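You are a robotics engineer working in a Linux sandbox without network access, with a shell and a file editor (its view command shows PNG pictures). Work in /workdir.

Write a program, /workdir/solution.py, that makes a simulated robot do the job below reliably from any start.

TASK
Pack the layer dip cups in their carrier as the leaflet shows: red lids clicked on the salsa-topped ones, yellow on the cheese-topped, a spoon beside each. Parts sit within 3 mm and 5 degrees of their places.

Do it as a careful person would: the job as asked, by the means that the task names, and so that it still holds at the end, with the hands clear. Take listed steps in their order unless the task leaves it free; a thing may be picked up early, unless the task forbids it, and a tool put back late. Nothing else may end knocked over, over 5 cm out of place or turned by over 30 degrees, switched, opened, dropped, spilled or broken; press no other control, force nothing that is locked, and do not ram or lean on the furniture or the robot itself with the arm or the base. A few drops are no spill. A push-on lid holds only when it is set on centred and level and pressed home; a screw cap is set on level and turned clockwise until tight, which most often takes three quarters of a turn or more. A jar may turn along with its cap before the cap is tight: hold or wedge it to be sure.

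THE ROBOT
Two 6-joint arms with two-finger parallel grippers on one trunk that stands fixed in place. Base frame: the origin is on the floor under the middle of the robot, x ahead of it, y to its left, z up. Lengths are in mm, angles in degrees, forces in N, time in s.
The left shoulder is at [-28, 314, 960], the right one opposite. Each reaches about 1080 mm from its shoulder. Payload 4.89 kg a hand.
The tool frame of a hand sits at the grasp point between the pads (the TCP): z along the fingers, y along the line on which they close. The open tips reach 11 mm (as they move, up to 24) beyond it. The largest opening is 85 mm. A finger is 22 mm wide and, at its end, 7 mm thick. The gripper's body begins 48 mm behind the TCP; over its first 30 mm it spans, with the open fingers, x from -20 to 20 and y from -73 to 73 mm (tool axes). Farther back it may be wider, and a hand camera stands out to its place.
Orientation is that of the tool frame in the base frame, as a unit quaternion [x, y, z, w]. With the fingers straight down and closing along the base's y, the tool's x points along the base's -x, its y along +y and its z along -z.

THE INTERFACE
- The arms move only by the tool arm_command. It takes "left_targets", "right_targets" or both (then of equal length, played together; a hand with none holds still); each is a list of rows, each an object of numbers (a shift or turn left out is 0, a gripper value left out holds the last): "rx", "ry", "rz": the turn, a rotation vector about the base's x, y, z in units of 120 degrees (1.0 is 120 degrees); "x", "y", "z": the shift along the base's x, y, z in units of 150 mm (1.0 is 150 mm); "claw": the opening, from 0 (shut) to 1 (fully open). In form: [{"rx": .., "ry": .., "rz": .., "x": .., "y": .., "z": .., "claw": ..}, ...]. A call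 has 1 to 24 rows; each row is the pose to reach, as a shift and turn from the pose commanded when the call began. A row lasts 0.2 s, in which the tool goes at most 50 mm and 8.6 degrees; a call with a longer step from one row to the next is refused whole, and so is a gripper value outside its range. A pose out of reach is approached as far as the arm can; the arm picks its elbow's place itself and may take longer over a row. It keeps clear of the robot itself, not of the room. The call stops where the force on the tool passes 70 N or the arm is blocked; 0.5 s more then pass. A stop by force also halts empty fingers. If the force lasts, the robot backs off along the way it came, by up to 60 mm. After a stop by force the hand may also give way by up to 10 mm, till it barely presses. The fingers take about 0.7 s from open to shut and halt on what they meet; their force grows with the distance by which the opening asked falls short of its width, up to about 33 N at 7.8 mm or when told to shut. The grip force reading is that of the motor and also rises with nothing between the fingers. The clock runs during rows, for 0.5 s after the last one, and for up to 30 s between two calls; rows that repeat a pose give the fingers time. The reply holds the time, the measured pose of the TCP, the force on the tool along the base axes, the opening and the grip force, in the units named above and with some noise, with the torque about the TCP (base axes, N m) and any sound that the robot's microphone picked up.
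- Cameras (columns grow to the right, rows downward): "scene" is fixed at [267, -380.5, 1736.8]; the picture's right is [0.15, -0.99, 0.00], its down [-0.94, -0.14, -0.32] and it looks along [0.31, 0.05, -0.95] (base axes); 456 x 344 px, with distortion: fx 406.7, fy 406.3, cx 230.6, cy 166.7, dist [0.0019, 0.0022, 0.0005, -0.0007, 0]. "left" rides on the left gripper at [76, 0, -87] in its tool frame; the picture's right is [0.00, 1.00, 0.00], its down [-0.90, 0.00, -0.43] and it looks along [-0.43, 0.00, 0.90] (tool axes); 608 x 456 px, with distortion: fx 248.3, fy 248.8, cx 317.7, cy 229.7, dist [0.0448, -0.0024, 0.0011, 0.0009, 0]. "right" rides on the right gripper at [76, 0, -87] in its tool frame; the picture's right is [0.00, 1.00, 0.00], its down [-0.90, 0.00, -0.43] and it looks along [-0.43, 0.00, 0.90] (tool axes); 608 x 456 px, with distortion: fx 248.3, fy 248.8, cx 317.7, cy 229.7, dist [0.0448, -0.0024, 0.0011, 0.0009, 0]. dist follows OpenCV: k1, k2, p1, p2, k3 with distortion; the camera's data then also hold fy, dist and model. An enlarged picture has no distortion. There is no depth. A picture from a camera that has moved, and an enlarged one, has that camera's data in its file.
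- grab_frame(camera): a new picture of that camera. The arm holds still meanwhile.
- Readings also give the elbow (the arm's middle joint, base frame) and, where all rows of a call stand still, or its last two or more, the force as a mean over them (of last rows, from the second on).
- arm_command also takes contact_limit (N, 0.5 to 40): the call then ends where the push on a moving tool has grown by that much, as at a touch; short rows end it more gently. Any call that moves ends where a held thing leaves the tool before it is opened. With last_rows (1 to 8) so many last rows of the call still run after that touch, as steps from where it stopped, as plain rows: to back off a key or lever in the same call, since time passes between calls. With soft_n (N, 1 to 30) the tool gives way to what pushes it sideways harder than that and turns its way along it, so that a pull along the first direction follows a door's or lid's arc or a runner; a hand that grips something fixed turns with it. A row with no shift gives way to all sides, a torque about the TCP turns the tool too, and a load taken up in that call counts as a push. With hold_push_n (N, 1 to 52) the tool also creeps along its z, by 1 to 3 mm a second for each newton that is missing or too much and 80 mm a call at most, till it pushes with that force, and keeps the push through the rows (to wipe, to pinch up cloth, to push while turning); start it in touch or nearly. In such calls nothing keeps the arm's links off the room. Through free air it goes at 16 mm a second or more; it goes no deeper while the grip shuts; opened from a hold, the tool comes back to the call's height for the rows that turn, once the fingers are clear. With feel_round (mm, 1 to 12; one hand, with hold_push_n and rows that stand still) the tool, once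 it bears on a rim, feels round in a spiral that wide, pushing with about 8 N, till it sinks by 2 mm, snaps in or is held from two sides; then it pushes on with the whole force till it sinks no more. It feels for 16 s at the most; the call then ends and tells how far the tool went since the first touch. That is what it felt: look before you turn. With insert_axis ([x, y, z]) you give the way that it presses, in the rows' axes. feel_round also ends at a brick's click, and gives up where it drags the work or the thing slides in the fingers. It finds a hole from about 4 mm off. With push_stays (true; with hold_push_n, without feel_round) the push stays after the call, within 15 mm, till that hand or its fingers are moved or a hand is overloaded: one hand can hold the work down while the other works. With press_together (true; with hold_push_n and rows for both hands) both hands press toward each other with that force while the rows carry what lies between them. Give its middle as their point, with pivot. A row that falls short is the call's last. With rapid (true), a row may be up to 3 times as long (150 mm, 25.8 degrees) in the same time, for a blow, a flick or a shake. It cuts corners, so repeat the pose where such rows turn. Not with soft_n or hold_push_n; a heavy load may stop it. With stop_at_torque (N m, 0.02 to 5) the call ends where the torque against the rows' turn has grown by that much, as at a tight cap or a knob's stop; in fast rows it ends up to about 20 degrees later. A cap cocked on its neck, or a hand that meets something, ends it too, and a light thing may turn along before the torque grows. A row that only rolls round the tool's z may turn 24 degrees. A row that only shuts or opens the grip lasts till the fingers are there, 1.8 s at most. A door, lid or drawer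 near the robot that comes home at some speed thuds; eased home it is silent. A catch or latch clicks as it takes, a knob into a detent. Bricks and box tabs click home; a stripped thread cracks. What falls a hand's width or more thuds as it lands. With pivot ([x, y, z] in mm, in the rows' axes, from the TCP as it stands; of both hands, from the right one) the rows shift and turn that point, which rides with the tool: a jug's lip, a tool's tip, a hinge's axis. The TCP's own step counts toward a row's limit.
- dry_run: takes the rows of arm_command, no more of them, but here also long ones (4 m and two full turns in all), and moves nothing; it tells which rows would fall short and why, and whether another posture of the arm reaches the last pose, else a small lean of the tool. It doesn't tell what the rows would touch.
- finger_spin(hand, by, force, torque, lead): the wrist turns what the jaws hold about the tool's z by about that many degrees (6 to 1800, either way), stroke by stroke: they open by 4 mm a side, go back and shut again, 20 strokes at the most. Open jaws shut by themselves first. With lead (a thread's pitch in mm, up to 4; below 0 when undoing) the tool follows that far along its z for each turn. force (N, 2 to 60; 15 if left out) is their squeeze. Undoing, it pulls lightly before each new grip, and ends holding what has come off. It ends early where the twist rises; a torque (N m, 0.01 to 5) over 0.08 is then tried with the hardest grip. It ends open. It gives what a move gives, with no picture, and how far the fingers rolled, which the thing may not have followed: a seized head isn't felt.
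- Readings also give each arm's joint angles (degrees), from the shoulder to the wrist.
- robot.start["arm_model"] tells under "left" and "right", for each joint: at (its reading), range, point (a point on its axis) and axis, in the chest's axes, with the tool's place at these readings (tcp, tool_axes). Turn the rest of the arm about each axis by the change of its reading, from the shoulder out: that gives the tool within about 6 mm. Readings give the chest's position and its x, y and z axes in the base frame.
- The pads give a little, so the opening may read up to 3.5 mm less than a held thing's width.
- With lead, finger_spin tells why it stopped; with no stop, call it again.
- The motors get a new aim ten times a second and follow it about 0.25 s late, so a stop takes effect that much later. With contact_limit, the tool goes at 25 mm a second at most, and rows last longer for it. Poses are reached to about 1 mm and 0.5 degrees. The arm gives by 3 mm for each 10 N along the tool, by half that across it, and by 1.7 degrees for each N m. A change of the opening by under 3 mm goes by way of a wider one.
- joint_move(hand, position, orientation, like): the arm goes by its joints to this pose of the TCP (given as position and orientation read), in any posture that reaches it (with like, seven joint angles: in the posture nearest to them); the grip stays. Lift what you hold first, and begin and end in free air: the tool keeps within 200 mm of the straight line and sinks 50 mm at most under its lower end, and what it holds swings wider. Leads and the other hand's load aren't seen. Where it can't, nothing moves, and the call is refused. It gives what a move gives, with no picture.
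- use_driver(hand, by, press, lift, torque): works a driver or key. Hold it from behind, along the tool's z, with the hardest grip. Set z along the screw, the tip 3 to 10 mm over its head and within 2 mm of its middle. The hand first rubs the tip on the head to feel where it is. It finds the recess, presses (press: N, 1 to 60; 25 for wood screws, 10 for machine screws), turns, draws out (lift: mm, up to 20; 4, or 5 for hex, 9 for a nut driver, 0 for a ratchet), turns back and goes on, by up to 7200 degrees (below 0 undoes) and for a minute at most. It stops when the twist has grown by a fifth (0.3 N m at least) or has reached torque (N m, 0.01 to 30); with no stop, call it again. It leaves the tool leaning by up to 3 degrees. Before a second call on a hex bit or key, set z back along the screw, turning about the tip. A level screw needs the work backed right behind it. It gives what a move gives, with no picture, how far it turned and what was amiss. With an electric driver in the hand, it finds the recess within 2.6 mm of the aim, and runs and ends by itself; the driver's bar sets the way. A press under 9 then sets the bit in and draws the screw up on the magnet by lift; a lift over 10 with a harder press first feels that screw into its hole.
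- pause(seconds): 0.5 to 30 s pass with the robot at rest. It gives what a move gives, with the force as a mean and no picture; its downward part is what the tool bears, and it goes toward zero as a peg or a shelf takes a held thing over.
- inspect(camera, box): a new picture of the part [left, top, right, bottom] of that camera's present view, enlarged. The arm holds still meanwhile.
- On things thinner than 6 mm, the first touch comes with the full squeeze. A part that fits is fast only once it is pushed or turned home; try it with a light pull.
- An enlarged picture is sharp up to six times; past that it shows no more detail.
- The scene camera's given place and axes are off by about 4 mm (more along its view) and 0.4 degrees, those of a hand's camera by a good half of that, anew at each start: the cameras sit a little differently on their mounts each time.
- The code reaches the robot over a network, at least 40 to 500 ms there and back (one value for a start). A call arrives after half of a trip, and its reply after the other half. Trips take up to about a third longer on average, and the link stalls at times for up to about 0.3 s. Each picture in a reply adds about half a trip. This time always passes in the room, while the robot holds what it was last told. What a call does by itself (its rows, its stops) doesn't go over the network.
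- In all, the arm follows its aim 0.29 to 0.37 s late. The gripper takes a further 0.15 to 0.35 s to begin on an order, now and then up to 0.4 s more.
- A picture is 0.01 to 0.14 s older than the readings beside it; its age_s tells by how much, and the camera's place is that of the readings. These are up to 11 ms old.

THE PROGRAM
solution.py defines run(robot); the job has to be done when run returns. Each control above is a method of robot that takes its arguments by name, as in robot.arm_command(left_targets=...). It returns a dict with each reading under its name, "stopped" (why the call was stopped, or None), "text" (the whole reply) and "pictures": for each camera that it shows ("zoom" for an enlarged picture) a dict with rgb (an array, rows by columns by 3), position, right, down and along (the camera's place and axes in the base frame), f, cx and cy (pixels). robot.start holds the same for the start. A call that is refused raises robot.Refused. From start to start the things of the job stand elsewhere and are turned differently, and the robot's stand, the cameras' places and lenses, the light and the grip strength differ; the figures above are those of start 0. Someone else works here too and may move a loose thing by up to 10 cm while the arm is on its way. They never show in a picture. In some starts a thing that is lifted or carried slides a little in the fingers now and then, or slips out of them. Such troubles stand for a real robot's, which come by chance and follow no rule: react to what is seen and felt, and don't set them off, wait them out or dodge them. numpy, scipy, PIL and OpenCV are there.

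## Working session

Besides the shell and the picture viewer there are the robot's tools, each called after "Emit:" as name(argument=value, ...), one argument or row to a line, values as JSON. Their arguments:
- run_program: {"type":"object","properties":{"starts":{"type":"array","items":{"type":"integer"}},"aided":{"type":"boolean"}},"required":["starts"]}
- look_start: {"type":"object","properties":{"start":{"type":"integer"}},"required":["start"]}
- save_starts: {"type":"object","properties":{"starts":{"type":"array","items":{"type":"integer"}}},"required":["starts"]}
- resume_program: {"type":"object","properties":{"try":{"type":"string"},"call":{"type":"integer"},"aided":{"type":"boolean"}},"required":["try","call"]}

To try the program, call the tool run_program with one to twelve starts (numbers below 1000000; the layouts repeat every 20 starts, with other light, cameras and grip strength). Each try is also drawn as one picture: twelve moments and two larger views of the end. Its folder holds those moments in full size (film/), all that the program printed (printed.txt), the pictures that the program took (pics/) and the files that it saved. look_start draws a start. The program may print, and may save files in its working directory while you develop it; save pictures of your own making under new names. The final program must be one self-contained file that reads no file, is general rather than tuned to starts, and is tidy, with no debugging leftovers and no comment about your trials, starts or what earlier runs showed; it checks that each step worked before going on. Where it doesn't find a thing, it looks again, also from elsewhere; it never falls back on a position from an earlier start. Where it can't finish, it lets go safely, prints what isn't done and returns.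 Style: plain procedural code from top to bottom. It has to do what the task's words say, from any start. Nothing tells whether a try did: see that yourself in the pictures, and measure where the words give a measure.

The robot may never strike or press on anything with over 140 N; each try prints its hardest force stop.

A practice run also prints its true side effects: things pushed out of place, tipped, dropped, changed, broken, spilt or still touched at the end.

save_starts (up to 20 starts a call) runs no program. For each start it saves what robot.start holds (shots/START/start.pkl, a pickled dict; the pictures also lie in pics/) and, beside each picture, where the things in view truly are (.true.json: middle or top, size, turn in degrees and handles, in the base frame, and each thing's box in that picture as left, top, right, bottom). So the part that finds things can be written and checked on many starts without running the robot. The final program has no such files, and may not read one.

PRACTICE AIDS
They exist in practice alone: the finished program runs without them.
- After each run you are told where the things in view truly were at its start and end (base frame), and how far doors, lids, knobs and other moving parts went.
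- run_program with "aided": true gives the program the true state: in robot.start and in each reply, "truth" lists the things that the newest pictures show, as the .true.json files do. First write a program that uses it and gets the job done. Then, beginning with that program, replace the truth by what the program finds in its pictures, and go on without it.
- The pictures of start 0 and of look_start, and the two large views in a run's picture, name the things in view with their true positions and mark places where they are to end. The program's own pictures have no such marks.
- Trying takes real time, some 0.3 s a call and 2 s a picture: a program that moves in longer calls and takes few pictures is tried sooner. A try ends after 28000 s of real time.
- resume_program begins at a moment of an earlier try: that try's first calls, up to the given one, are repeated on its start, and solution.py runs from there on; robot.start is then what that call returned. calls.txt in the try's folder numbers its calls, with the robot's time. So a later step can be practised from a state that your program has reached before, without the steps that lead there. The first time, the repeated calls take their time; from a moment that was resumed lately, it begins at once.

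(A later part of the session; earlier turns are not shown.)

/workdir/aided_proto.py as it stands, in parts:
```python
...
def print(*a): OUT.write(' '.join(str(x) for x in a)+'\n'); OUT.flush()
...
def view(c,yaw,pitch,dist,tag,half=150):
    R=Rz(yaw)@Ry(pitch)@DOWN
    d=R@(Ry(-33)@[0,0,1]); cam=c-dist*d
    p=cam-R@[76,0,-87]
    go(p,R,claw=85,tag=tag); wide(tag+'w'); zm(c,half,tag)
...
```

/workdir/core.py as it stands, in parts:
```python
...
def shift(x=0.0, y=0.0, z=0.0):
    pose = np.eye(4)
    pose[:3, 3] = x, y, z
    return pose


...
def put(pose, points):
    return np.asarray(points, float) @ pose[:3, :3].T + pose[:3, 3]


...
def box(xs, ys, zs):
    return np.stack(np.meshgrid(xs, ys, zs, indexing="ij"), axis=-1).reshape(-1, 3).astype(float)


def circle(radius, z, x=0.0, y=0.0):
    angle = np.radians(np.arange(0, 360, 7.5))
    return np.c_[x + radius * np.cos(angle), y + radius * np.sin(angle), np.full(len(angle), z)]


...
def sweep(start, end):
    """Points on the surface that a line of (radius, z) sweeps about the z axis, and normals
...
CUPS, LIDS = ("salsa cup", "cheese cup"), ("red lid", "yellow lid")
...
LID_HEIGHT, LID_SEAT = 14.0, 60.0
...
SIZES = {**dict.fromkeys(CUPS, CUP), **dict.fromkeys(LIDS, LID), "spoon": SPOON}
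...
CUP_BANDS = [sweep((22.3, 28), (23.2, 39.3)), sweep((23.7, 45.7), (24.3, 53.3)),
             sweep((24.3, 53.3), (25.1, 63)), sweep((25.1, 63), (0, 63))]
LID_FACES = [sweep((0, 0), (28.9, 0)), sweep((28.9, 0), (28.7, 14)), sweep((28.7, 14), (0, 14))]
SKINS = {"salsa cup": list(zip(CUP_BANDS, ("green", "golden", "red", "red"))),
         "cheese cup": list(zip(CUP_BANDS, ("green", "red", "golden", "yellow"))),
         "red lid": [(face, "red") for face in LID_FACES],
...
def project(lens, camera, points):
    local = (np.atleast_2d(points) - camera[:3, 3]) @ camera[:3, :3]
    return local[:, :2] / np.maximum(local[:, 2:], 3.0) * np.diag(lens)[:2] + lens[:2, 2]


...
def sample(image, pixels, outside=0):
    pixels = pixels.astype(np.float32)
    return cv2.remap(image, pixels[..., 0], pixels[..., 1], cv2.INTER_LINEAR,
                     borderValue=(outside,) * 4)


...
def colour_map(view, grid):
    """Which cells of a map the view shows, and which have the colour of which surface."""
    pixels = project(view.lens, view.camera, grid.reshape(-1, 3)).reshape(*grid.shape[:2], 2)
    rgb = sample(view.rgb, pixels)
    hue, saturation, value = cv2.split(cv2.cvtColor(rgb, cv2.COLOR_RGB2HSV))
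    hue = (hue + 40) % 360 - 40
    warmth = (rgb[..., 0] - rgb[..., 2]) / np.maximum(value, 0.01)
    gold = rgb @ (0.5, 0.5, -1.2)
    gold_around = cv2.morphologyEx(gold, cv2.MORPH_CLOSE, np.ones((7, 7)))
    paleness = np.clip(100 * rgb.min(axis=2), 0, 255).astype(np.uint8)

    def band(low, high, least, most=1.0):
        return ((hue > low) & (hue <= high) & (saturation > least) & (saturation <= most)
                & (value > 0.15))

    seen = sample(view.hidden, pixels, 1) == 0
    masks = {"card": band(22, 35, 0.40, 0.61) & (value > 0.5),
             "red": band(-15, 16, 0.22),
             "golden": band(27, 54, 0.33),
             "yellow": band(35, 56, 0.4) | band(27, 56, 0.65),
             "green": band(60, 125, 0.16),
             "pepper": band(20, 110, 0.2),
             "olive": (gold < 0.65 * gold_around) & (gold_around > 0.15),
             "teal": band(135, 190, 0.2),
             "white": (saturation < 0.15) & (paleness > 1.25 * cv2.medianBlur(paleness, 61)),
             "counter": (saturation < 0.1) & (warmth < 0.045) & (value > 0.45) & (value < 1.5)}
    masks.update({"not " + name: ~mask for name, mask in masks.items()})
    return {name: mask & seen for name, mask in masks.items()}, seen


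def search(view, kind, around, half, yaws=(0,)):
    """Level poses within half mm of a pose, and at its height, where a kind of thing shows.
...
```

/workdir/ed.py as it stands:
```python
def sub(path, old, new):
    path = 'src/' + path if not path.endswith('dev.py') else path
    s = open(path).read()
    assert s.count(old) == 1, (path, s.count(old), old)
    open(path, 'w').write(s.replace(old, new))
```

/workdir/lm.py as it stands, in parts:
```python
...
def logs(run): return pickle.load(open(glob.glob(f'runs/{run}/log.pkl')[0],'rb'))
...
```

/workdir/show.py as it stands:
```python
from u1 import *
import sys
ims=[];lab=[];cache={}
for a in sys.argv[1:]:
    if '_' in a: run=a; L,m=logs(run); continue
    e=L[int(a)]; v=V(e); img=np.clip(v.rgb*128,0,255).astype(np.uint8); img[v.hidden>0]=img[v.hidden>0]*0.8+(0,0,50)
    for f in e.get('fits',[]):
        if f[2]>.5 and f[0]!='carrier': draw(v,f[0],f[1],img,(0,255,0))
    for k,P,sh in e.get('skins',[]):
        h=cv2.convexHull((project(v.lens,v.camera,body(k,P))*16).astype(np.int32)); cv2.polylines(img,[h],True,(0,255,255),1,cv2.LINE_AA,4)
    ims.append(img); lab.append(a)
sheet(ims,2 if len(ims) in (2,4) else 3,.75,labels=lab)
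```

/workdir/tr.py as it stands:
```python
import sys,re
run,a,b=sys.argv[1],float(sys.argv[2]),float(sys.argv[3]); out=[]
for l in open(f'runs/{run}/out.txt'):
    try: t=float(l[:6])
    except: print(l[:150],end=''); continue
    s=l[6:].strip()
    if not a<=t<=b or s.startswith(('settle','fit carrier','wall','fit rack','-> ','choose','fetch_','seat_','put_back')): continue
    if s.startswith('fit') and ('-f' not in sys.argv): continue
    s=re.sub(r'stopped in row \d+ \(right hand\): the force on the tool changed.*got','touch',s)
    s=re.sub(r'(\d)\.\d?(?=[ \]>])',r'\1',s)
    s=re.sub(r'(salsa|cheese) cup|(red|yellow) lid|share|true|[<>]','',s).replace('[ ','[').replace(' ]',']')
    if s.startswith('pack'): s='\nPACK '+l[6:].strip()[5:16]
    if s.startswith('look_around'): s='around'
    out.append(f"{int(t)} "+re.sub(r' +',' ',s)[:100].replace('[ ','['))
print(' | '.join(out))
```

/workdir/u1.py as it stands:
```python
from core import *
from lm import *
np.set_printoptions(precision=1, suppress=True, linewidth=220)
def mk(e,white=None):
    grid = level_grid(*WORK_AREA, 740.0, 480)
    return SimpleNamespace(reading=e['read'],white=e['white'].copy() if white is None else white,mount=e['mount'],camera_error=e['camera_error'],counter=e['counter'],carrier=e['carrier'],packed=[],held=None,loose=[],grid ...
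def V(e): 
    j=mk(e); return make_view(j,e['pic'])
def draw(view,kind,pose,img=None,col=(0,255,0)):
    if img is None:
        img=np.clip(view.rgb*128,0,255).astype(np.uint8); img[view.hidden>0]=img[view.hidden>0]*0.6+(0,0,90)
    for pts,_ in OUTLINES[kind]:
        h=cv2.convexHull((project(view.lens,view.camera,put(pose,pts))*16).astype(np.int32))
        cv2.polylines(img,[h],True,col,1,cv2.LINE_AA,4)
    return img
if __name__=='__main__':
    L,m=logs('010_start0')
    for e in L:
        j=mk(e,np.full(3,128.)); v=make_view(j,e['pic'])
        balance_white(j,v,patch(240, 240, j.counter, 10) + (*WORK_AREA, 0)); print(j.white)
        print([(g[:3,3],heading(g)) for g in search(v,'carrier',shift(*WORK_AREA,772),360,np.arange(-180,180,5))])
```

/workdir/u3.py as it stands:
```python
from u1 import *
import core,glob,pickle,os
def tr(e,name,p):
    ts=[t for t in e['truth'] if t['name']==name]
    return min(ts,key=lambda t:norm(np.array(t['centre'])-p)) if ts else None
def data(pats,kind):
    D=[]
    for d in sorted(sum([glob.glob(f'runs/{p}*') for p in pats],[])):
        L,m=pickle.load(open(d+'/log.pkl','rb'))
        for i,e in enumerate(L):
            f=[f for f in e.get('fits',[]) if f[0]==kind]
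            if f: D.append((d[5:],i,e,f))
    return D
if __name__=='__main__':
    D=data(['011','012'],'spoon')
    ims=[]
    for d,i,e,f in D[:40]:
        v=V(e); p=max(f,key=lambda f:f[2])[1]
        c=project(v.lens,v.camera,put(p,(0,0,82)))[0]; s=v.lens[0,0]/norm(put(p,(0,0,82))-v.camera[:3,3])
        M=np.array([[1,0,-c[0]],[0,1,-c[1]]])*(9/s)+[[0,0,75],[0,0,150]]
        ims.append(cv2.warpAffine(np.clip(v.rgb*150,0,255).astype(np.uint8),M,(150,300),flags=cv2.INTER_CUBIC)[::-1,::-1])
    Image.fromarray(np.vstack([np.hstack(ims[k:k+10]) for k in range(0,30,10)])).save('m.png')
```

View /workdir/m.png

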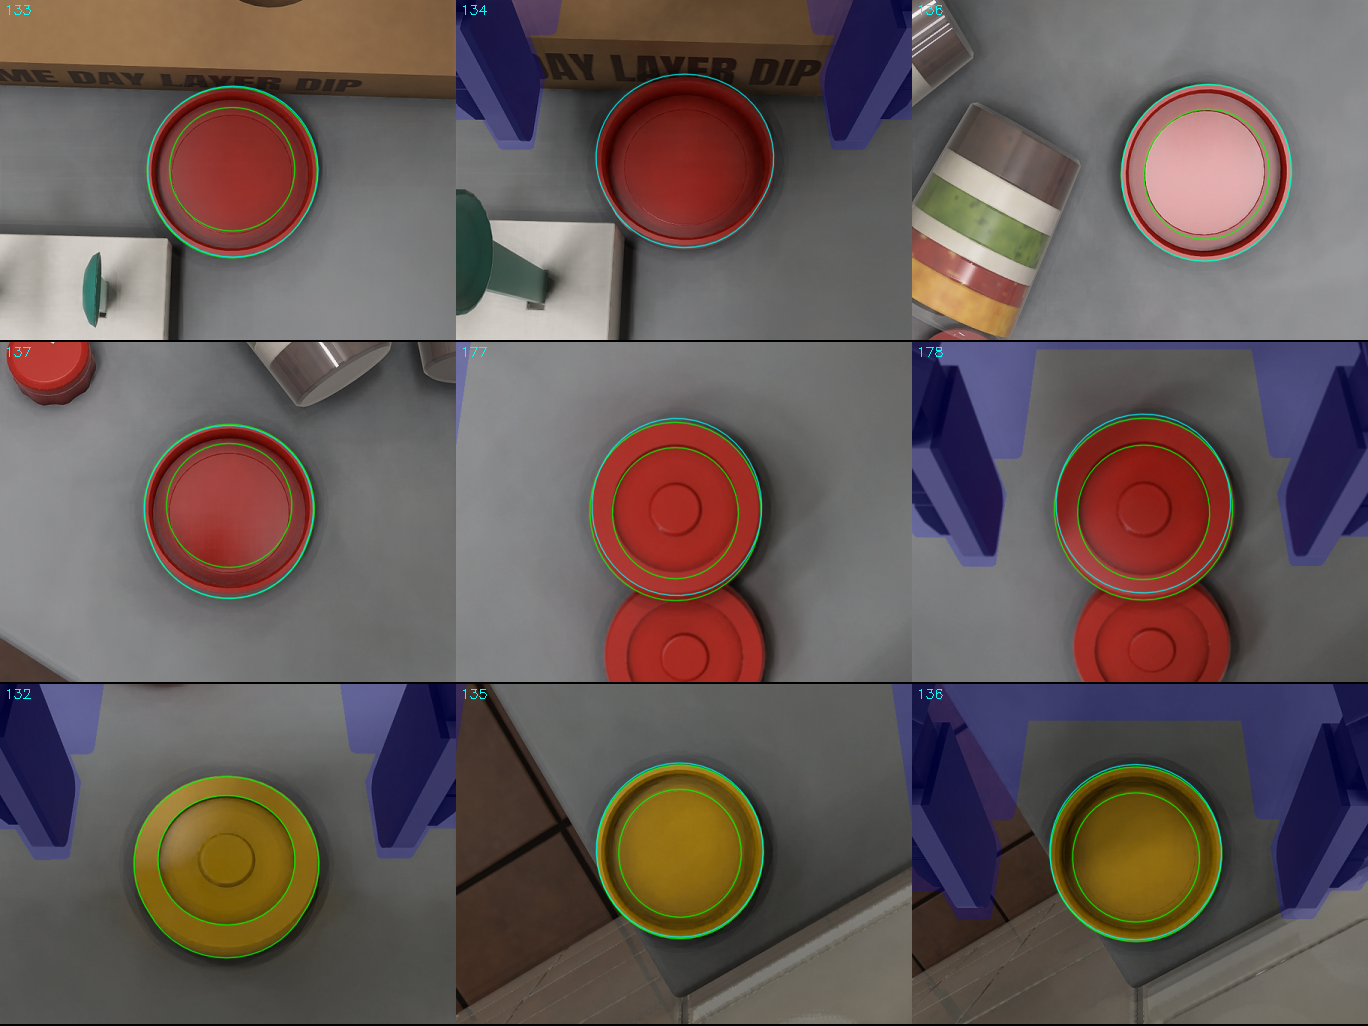

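```bash
cd /workdir && cat v1.py; python - <<'E'
import glob,re,collections
S=collections.defaultdict(list)
for d in sorted(glob.glob('runs/01[3-6]*')):
    L=open(d+'/out.txt').read().split('\n')
    for i,l in enumerate(L):
        b=l[6:].strip()
        if b.startswith('close_in') and 'rack' not in b:
            k=0;ind=len(l[6:])-len(l[6:].lstrip())
            for x in L[i+1:i+8]:
                y=x[6:].strip()
                if y.startswith(('look_around','->','skin')): break
                if y.startswith('fit') and 'truetilt' in y:
                    er=[float(v) for v in re.search(r'err \[(.*?)\]',y)[1].split()]
                    tt=float(re.search(r'truetilt (\S+)',y)[1]); sh=float(re.search(r'share (\S+)',y)[1])
                    good=max(map(abs,er))<3.5 and tt<3
                    S[(y[4:14].split('<')[0],k,good)].append((sh,d[5:],y.split()[-1],tt)); k+=1
for k in sorted(S):
    v=sorted(S[k]); print(k,len(v), v[:3] if k[2] else v[-3:])
E
```

```text
from u3 import *
import time
NM={'salsa cup':'hot dip cup','cheese cup':'mild dip cup','red lid':'red cup lid','yellow lid':'yellow cup lid'}
_ms=core.match_skin; LAST=[None]
def ms(*a):
    LAST[0]=_ms(*a); return LAST[0]
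core.match_skin=ms
def go(run,ids,kind,ims,lab):
    L,m=logs(run)
    for i in ids:
        e=L[i]; j=mk(e); j.clear=m; v=V(e); LAST[0]=None
        for t in e['truth']:
            k=[a for a,b in NM.items() if b==t['name']]
            if k and t['tilt']<10 and not (kind in LIDS and k[0] in CUPS):
                j.loose.append(SimpleNamespace(kind=k[0],pose=shift(*t['centre'])@shift(z=-SIZES[k[0]].middle),fallen=False))
        t0=time.time(); note_fallen(j,v,kind,shift(*WORK_AREA),400)
        T=[t for t in e['truth'] if t['name']==NM[kind] and t['tilt']>10]
        F=[t for t in j.loose if t.fallen]
        img=np.clip(v.rgb*128,0,255).astype(np.uint8); img[v.hidden>0]=img[v.hidden>0]*0.8+(0,0,50)
        if LAST[0]:
            g,sh=LAST[0]; P=F[0].pose if F else tipped_pose(kind,g[:3],g[3],g[4])
            print(run,i,kind,g,f'{sh:.2f}',f'tip {tipping(P):.0f}' if F else 'REJECTED',[(g[:3]-t['centre'],t['tilt']) for t in T],f'{time.time()-t0:.1f}s')
            cv2.polylines(img,[cv2.convexHull((project(v.lens,v.camera,put(P,SIZES[kind].edge))*16).astype(np.int32))],True,(0,255,0) if F else (255,0,255),1,cv2.LINE_AA,4)
        else: print(run,i,'no seeds')
        ims.append(img); lab.append(f'{run} {i}')
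if __name__=='__main__':
    ims=[];lab=[]
    go('013_start3',[51,71,81],'cheese cup',ims,lab)
    go('012_start15',[30,37,42,44,51],'salsa cup',ims,lab)
    go('014_start21',[37,38,54],'cheese cup',ims,lab)
    go('014_start23',[61,62,63,45],'yellow lid',ims,lab)
    sheet(ims,5,.5,labels=lab)
('cheese cup', 0, False) 8 [(0.4, '014_start21', 'pic74', 42.0), (0.4, '014_start21', 'pic76', 42.0), (0.41, '014_start21', 'pic72', 42.0)]
('cheese cup', 0, True) 73 [(0.83, '013_start17', 'pic37', 0.0), (0.84, '013_start12', 'pic37', 0.0), (0.85, '013_start18', 'pic37', 0.0)]
('cheese cup', 1, False) 13 [(0.71, '014_start21', 'pic73', 42.0), (0.73, '014_start21', 'pic69', 42.0), (0.79, '014_start21', 'pic79', 42.0)]
('cheese cup', 1, True) 67 [(0.69, '014_start24', 'pic35', 0.0), (0.75, '014_start29', 'pic35', 0.0), (0.8, '013_start12', 'pic38', 0.0)]
('cheese cup', 2, True) 49 [(0.77, '015_start23', 'pic65', 0.0), (0.78, '015_start29', 'pic36', 0.0), (0.78, '015_start3', 'pic42', 0.0)]
('cheese cup', 3, True) 2 [(0.92, '013_start3', 'pic34', 0.0), (0.93, '014_start30', 'pic24', 0.0)]
('rack ', 3, True) 1 [(0.91, '013_start17', 'pic39', 0.0)]
('rack ', 5, True) 1 [(0.96, '013_start6', 'pic44', 0.0)]
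('red lid ', 0, False) 1 [(0.31, '016_start1', 'pic175', 15.0)]
('red lid ', 0, True) 61 [(0.93, '013_start6', 'pic45', 0.0), (0.98, '014_start21', 'pic80', 0.0), (0.98, '014_start31', 'pic48', 0.0)]
('red lid ', 1, False) 3 [(0.0, '013_start5', 'pic48', 0.0), (0.0, '013_start6', 'pic43', 0.0), (0.0, '014_start29', 'pic53', 0.0)]
('red lid ', 1, True) 58 [(0.78, '013_start10', 'pic52', 0.0), (0.78, '013_start12', 'pic48', 0.0), (0.79, '013_start16', 'pic43', 0.0)]
('red lid ', 2, False) 1 [(0.14, '014_start29', 'pic54', 0.0)]
('red lid ', 2, True) 36 [(0.72, '013_start6', 'pic44', 0.0), (0.76, '014_start25', 'pic54', 0.0), (0.76, '015_start21', 'pic54', 0.0)]
('red lid ', 3, True) 1 [(0.89, '013_start6', 'pic44', 0.0)]
('salsa cup ', 0, False) 6 [(0.37, '016_start1', 'pic122', 41.0), (0.39, '016_start1', 'pic118', 41.0), (0.42, '016_start1', 'pic116', 41.0)]
('salsa cup ', 0, True) 69 [(0.66, '013_start12', 'pic22', 0.0), (0.66, '014_start31', 'pic22', 0.0), (0.67, '015_start23', 'pic22', 0.0)]
('salsa cup ', 1, False) 2 [(0.01, '016_start0', 'pic23', 0.0), (0.07, '014_start30', 'pic23', 0.0)]
('salsa cup ', 1, True) 68 [(0.7, '013_start3', 'pic23', 0.0), (0.81, '013_start16', 'pic28', 0.0), (0.81, '013_start5', 'pic28', 0.0)]
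('salsa cup ', 2, True) 43 [(0.59, '015_start29', 'pic30', 0.0), (0.64, '014_start29', 'pic30', 0.0), (0.69, '016_start1', 'pic24', 0.0)]
('yellow lid', 0, False) 9 [(0.5, '014_start23', 'pic128', 180.0), (0.51, '014_start23', 'pic140', 180.0), (0.51, '014_start23', 'pic80', 180.0)]
('yellow lid', 0, True) 66 [(0.84, '013_start16', 'pic57', 0.0), (0.89, '014_start20', 'pic67', 0.0), (0.89, '014_start24', 'pic64', 0.0)]
('yellow lid', 1, False) 9 [(0.44, '014_start23', 'pic129', 180.0), (0.44, '014_start23', 'pic93', 180.0), (0.47, '014_start23', 'pic117', 180.0)]
('yellow lid', 1, True) 66 [(0.65, '013_start3', 'pic99', 0.0), (0.88, '013_start17', 'pic61', 0.0), (0.89, '013_start11', 'pic53', 0.0)]
('yellow lid', 2, True) 41 [(0.88, '014_start28', 'pic66', 0.0), (0.88, '014_start31', 'pic62', 0.0), (0.89, '014_start25', 'pic69', 0.0)]
('yellow lid', 3, True) 1 [(0.43, '013_start5', 'pic49', 0.0)]
('yellow lid', 4, True) 1 [(0.97, '013_start6', 'pic44', 0.0)]
```

```bash
cd /workdir && python tr.py 016_start2 248 300 | cut -c1-900; echo; python tr.py 016_start4 63 130 | cut -c1-1100; echo; python tr.py 016_start4 588 640 | cut -c1-900; echo; python tr.py 016_start0 556 600 | cut -c1-600; echo;  python tr.py 016_start1 886 990 | cut -c1-2000
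```

```text
248 DROP 0 [804 -131 867] h75 l42 | 252 STUCK dropped | 254 around | 257 skin [844 -59 763 61 85] 0.87 err [-0 0 -1] tilt 89 n4000 pic50 | 257 close_in [856 -37 765] h61 l24 70 | 267 skin [844 -59 763 61 85] 0.90 err [-0 -0 -1] tilt 89 n1 pic51 | 271 NOTE touch [-0.1, 0.8, 1] | 274 around | 277 close_in [856 -37 765] h62 l24 70 | 282 skin [844 -59 763 61 85] 0.92 err [-0 -0 -1] tilt 89 n1 pic53 | 285 NOTE touch [1.3, -0.2, 1] | 288 around | 291 close_in [856 -37 765] h62 l24 70 | 297 skin [844 -59 763 61 85] 0.91 err [-0 -0 -1] tilt 89 n1 pic55

63 DROP 0 [435 -127 883] h30 l21 | 66 STUCK dropped | 68 around | 70 skin [464 -82 762 55 85] 0.77 err [-1 -1 0] tilt 85 n4000 pic25 | 70 close_in [478 -61 764] h-124 l45 70 | 81 skin [464 -81 762 51 85] 0.86 err [-1 -0 0] tilt 85 n1 pic26 | 90 NOTE touch [-1.4, -0.4, 0] | 93 around | 96 skin [386 30 773 294 104] 0.00 err [-79 111 11] tilt 85 n4000 pic27 | 96 close_in [480 -62 764] h-128 l35 70 | 102 skin [464 -81 762 51 85] 0.83 err [-1 -0 0] tilt 85 n1 pic28 | 110 NOTE touch [0.6, 0.4, 1] | 113 around | 116 skin [356 124 779 295 32] 0.74 err [-109 205 17] tilt 85 n4000 pic29 | 116 close_in [479 -61 764] h-129 l45 70 | 122 skin [465 -81 762 51 85] 0.86 err [-0 -0 0] tilt 85 n1 pic30

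588 DROP 0 [567 -166 949] h60 l16 | 588 NOTE heard: thud [0.2, -0.8, 0] | 591 STUCK dropped | 593 around | 595 skin [462 -223 771 267 101] 0.08 err [-14 18 8] tilt 85 n4000 pic80 | 595 survey [345 -290 1290] h-0 l9  | 602 skin [482 -241 774 175 108] 0.77 err [6 -0 11] tilt 85 n4000 pic83 | 602 skin [377 152 762 122 85] 0.00 err [-98 393 -0] tilt 85 n4000 pic84 | 602 skin [597 -303 855 234 46] 0.32 err [-79 30 77] tilt 0 n4000 pic85 | 602 skin [619 -329 853 254 98] 0.47 err [-57 4 75] tilt 0 n4000 pic86 | 602 skin [616 -326 856 90 100] 0.46 err [-60 7 78] tilt 0 n4000 pic87 | 602 skin [598 -277 847 266 85] 0.48 err [-78 57 69] tilt 0 n4000 pic88 | 602 skin [618 -328 855 254 99] 0.47 err [-59 5 77] tilt 0 n4000 pic89 | 602 skin [570 -327 857 412 40] 0.25 err [-106 6 79] tilt 0 n4000 pic90 | 602 close_in [458 -239 767] h-4 l24 70 | 634 skin [480 -239 768 177 95] 0.87 err [4 2 5] tilt 85 n1 

556 check_packed [40 39 -28] h-0 l0 | 556 
PACK cheese cup  | 556 close_in [665 -355 805] h-2 l0 70 | 562 skin [714 -365 763 172 85] 0.53 err [-8 9 -14] tilt 0 n1 pic93 | 562 around | 566 skin [562 -239 763 205 85] 0.85 err [1 0 0] tilt 85 n4000 pic94 | 566 close_in [539 -250 765] h25 l12 70 | 573 skin [565 -236 772 -153 101] 0.83 err [4 3 9] tilt 85 n1 pic95 | 584 skin [560 -238 763 -147 85] 0.64 err [-0 1 0] tilt 85 n1 pic96 | 590 skin [564 -252 776 -160 110] 0.40 err [3 -12 13] tilt 85 n1 pic97 | 590 around | 594 skin [564 -238 772 208 101] 0.80 err [3 1 9] tilt 85 n4000 pic98 | 594 close_in [543 -249 767] h29 l12 70

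886 DROP 0 [572 -406 879] h30 l44 | 886 NOTE heard: thud, thud [-0.3, -0.3, -0] | 889 STUCK dropped | 891 around | 894 survey [345 -290 1290] h-0 l9  | 898 skin [794 -341 763 74 38] 0.00 err [-60 204 16] tilt 0 n4000 pic195 | 898 skin [745 -315 797 184 90] 0.00 err [-108 230 50] tilt 0 n4000 pic196 | 898 skin [776 -322 769 286 64] 0.00 err [-77 223 22] tilt 0 n4000 pic197 | 898 skin [830 -537 768 346 90] 0.74 err [-23 8 21] tilt 0 n4000 pic198 | 898 skin [688 -336 848 360 51] 1.00 err [-165 209 101] tilt 0 n4000 pic199 | 898 skin [973 -92 767 259 119] 0.68 err [119 453 20] tilt 0 n4000 pic200 | 898 close_in [697 -336 856] h-0 l45 74 | 917 skin [705 -332 770 -44 90] 0.24 err [-148 213 23] tilt 0 n1 pic201 | 917 around | 920 skin [745 -342 828 -2 90] 0.77 err [-108 203 81] tilt 0 n4000 pic202 | 920 survey [345 -290 1290] h-0 l9  | 926 skin [795 -341 765 159 133] 0.00 err [-59 204 18] tilt 0 n4000 pic207 | 926 skin [789 -333 769 43 76] 0.00 err [-64 212 22] tilt 0 n4000 pic208 | 926 skin [758 -332 774 325 60] 0.00 err [-95 213 27] tilt 0 n4000 pic209 | 926 skin [830 -537 768 343 90] 0.81 err [-23 8 21] tilt 0 n4000 pic210 | 926 skin [695 -337 840 180 126] 0.99 err [-158 208 93] tilt 0 n4000 pic211 | 926 skin [976 -91 768 263 115] 0.65 err [122 454 21] tilt 0 n4000 pic212 | 926 close_in [695 -337 852] h0 l0 74 | 945 skin [725 -342 827 0 64] 0.91 err [-128 203 80] tilt 0 n1 pic213 | 952 skin [741 -343 805 -0 64] 0.93 err [-112 202 58] tilt 0 n1 pic214 | 958 skin [745 -342 792 1 61] 0.96 err [-108 203 45] tilt 0 n1 pic215 | 960 take [739 -343 788] h2 l61 | 962 NOTE not holding, gap 0 at [746.8, -343.4, 804] | 964 close_in [752 -342 802] h2 l35 74 | 968 skin [749 -343 828 -1 90] 0.85 err [-104 202 81] tilt 0 n1 pic216 | 968 around | 972 skin [771 -343 849 84 132] 0.69 err [-83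 203 102] tilt 0 n4000 pic217 | 972 survey [345 -290 1290] h-0 l9  | 979 skin [751 -331 817 143 139] 0.00 err [-103 214 70] tilt 0 n4000 pic222 | 979 skin [776 -338 777 168 147] 0.00 err [-77 207 30] 
```

```bash
cd /workdir && python show.py 016_start2 51 52 016_start4 26 27 29 016_start1 45 46 82 80
```

```text
(no output)
```

View /workdir/m.png

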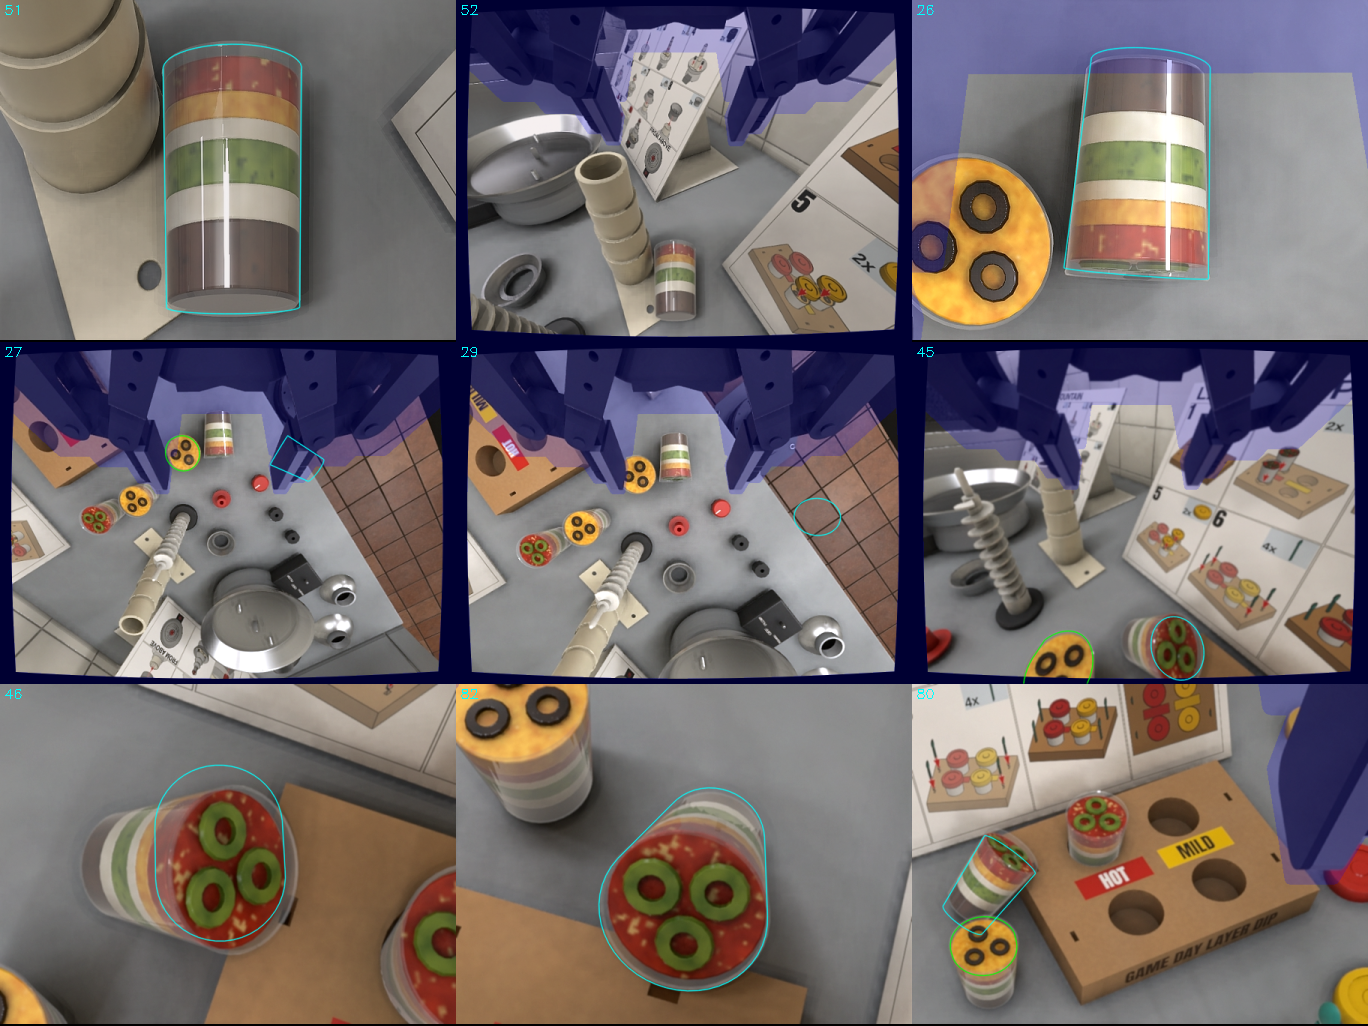

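```bash
cd /workdir && python - <<'E'
from ed import sub
sub('c_parts.py','''             sweep((24.3, 53.3), (25.1, 63)), sweep((25.1, 63), (0, 63))]''','''             sweep((24.3, 53.3), (25.1, 63)), sweep((25.1, 63), (20.5, 63)),
             sweep((20.5, 63), (0, 63))]''')
sub('c_parts.py','''("green", "golden", "red", "red")''','''("green", "golden", "red", "red", "salsa")''')
sub('c_parts.py','''("green", "red", "golden", "yellow")''','''("green", "red", "golden", "yellow", "cheese")''')
sub('d_vision.py','''    masks.update({"not "''','''    masks["salsa"] = masks["red"] | band(55, 125, 0.3)
    masks["cheese"] = masks["yellow"] | (value < 0.45)
    masks.update({"not "''')
E
sh build.sh; cat > bench.py <<'E'
from u1 import *
import core,time,sys
NM={'salsa cup':'hot dip cup','cheese cup':'mild dip cup','red lid':'red cup lid','yellow lid':'yellow cup lid'}
def job_of(e,m,kind=None,skip=None):
    j=mk(e); j.clear=m; j.front=380
    for t in e['truth']:
        k=[a for a,b in NM.items() if b==t['name']]
        if k and t['tilt']<10 and t is not skip:
            P=shift(*t['centre'])@shift(z=-SIZES[k[0]].middle)
            if t['centre'][2]>776: j.packed.append(SimpleNamespace(kind=k[0],pose=inv(j.carrier)@P))
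            else: j.loose.append(SimpleNamespace(kind=k[0],pose=P,fallen=False))
    return j
def cases(runs):
    for run in runs:
        L,m=logs(run); seen={}
        for i,e in enumerate(L):
            for t in e['truth']:
                k=[a for a,b in NM.items() if b==t['name']]
                if not k or t['tilt']<10 or not 740<t['centre'][2]<830 or e['read']['right_finger_gap']<60: continue
                v=V(e); px=project(v.lens,v.camera,t['centre'])[0]; h,w=v.rgb.shape[:2]
                if not(15<px[0]<w-15 and 15<px[1]<h-15) or v.hidden[int(px[1]),int(px[0])]: continue
                d=norm(v.camera[:3,3]-t['centre']); sc=v.lens[0,0]/d
                key=(k[0],tuple(np.round(np.array(t['centre'])/8)),tuple(np.round(v.camera[:3,3]/25)),round(np.log(sc)*3))
                if key in seen: continue
                seen[key]=1
                yield run,i,e,m,k[0],t,d,sc
if __name__=='__main__':
    C=list(cases(['016_start0','016_start1','016_start2','016_start4','013_start3','014_start21','014_start23','012_start15']))
    pickle.dump(C,open('cases.pkl','wb')); print(len(C))
    import collections; print(collections.Counter((c[4],round(c[5]['tilt']/10)*10) for c in C))
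E
python bench.py; ls -la cases.pkl
```

```text
263
Counter({('cheese cup', 80): 88, ('salsa cup', 80): 72, ('salsa cup', 40): 24, ('red lid', 180): 23, ('cheese cup', 90): 17, ('yellow lid', 180): 11, ('salsa cup', 90): 10, ('cheese cup', 40): 9, ('red lid', 20): 6, ('yellow lid', 90): 3})
-rw-r--r-- 1 agent agent 173395922 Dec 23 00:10 cases.pkl
```

```bash
cd /workdir && cat > ring.py <<'E'
from bench import *
import glob
def score(view, lid, R=17):
    steps = np.arange(-15, 15.1, 0.5)
    pixels = project(view.lens, view.camera, put(lid, box(steps, steps, [LID_HEIGHT - 1]))).reshape(61, 61, 2)
    shade = np.log(sample(view.rgb, pixels)[..., 0] + 0.02)
    line = cv2.GaussianBlur(shade, (0,0), 3) - cv2.GaussianBlur(shade, (0,0), 0.8)
    ring = cv2.circle(np.zeros((41, 41), np.float32), (20, 20), R, 1, 2)
    a=cv2.matchTemplate(line, ring / ring.sum(), cv2.TM_CCORR).max()
    b=cv2.matchTemplate(np.abs(line), ring / ring.sum(), cv2.TM_CCORR).max()
    c=cv2.matchTemplate(np.abs(line), ring, cv2.TM_CCOEFF_NORMED).max()
    d=cv2.matchTemplate(line, ring, cv2.TM_CCOEFF_NORMED).max()
    return a,b,c,d
if __name__=='__main__':
  rows=[]
  for d in sorted(glob.glob('runs/01[3-6]*')):
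    L,m=logs(d[5:])
    for i,e in enumerate(L):
        if not any(f[0] in LIDS for f in e.get('fits',[])): continue
        if e['read']['right_finger_gap']<60: continue
        v=None
        for t in e['truth']:
            if 'cup lid' in t['name'] and t['tilt'] in (0,180) and abs(t['centre'][2]-747)<2:
                v=v or V(e); px=project(v.lens,v.camera,t['centre'])[0]; h,w=v.rgb.shape[:2]
                sc=v.lens[0,0]/norm(v.camera[:3,3]-t['centre']); b=20*sc
                if not(b<px[0]<w-b and b<px[1]<h-b) or v.hidden[int(px[1]-b):int(px[1]+b),int(px[0]-b):int(px[0]+b)].any(): continue
                P=shift(*t['centre'])@shift(z=-7)
                rows.append((t['tilt'],sc,*score(v,P),*score(v,P,16),*score(v,P,18),d[5:],i,t['name'][0]))
  pickle.dump(rows,open('ring.pkl','wb'))
  np.set_printoptions(precision=3)
  for lo,hi in ((0,1.1),(1.1,2.5),(2.5,99)):
    for tl in (0,180):
        A=np.array([r[2:14] for r in rows if r[0]==tl and lo<r[1]<=hi])
        if len(A): print(lo,hi,tl,len(A),'\n',np.percentile(A,[0,2,50] if tl==0 else [50,100],axis=0))
E
python ring.py
```

```text
0 1.1 0 21 
 [[0.008 0.01  0.302 0.344 0.007 0.01  0.31  0.321 0.007 0.01  0.251 0.304]
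 [0.008 0.011 0.34  0.395 0.008 0.011 0.326 0.354 0.007 0.01  0.288 0.347]
 [0.026 0.029 0.55  0.599 0.025 0.028 0.478 0.53  0.025 0.026 0.45  0.579]]
0 1.1 180 11 
 [[0.002 0.004 0.178 0.391 0.002 0.004 0.158 0.274 0.003 0.004 0.196 0.432]
 [0.006 0.008 0.238 0.444 0.005 0.007 0.206 0.378 0.006 0.008 0.256 0.497]]
1.1 2.5 0 376 
 [[0.013 0.018 0.495 0.437 0.012 0.017 0.43  0.353 0.011 0.015 0.392 0.362]
 [0.016 0.02  0.523 0.534 0.015 0.019 0.452 0.436 0.014 0.017 0.405 0.44 ]
 [0.036 0.038 0.629 0.718 0.029 0.036 0.517 0.546 0.028 0.031 0.453 0.551]]
1.1 2.5 180 15 
 [[0.    0.005 0.184 0.146 0.    0.005 0.172 0.156 0.001 0.006 0.211 0.151]
 [0.    0.006 0.262 0.205 0.    0.006 0.24  0.207 0.002 0.007 0.272 0.212]]
2.5 99 0 324 
 [[0.032 0.035 0.499 0.592 0.021 0.032 0.444 0.339 0.024 0.03  0.391 0.471]
 [0.051 0.054 0.539 0.631 0.037 0.051 0.473 0.408 0.044 0.048 0.442 0.496]
 [0.076 0.079 0.623 0.738 0.056 0.076 0.549 0.516 0.065 0.069 0.506 0.632]]
2.5 99 180 28 
 [[0.    0.003 0.137 0.156 0.    0.003 0.119 0.163 0.    0.003 0.153 0.134]
 [0.002 0.008 0.231 0.211 0.001 0.008 0.225 0.236 0.002 0.008 0.231 0.245]]
```

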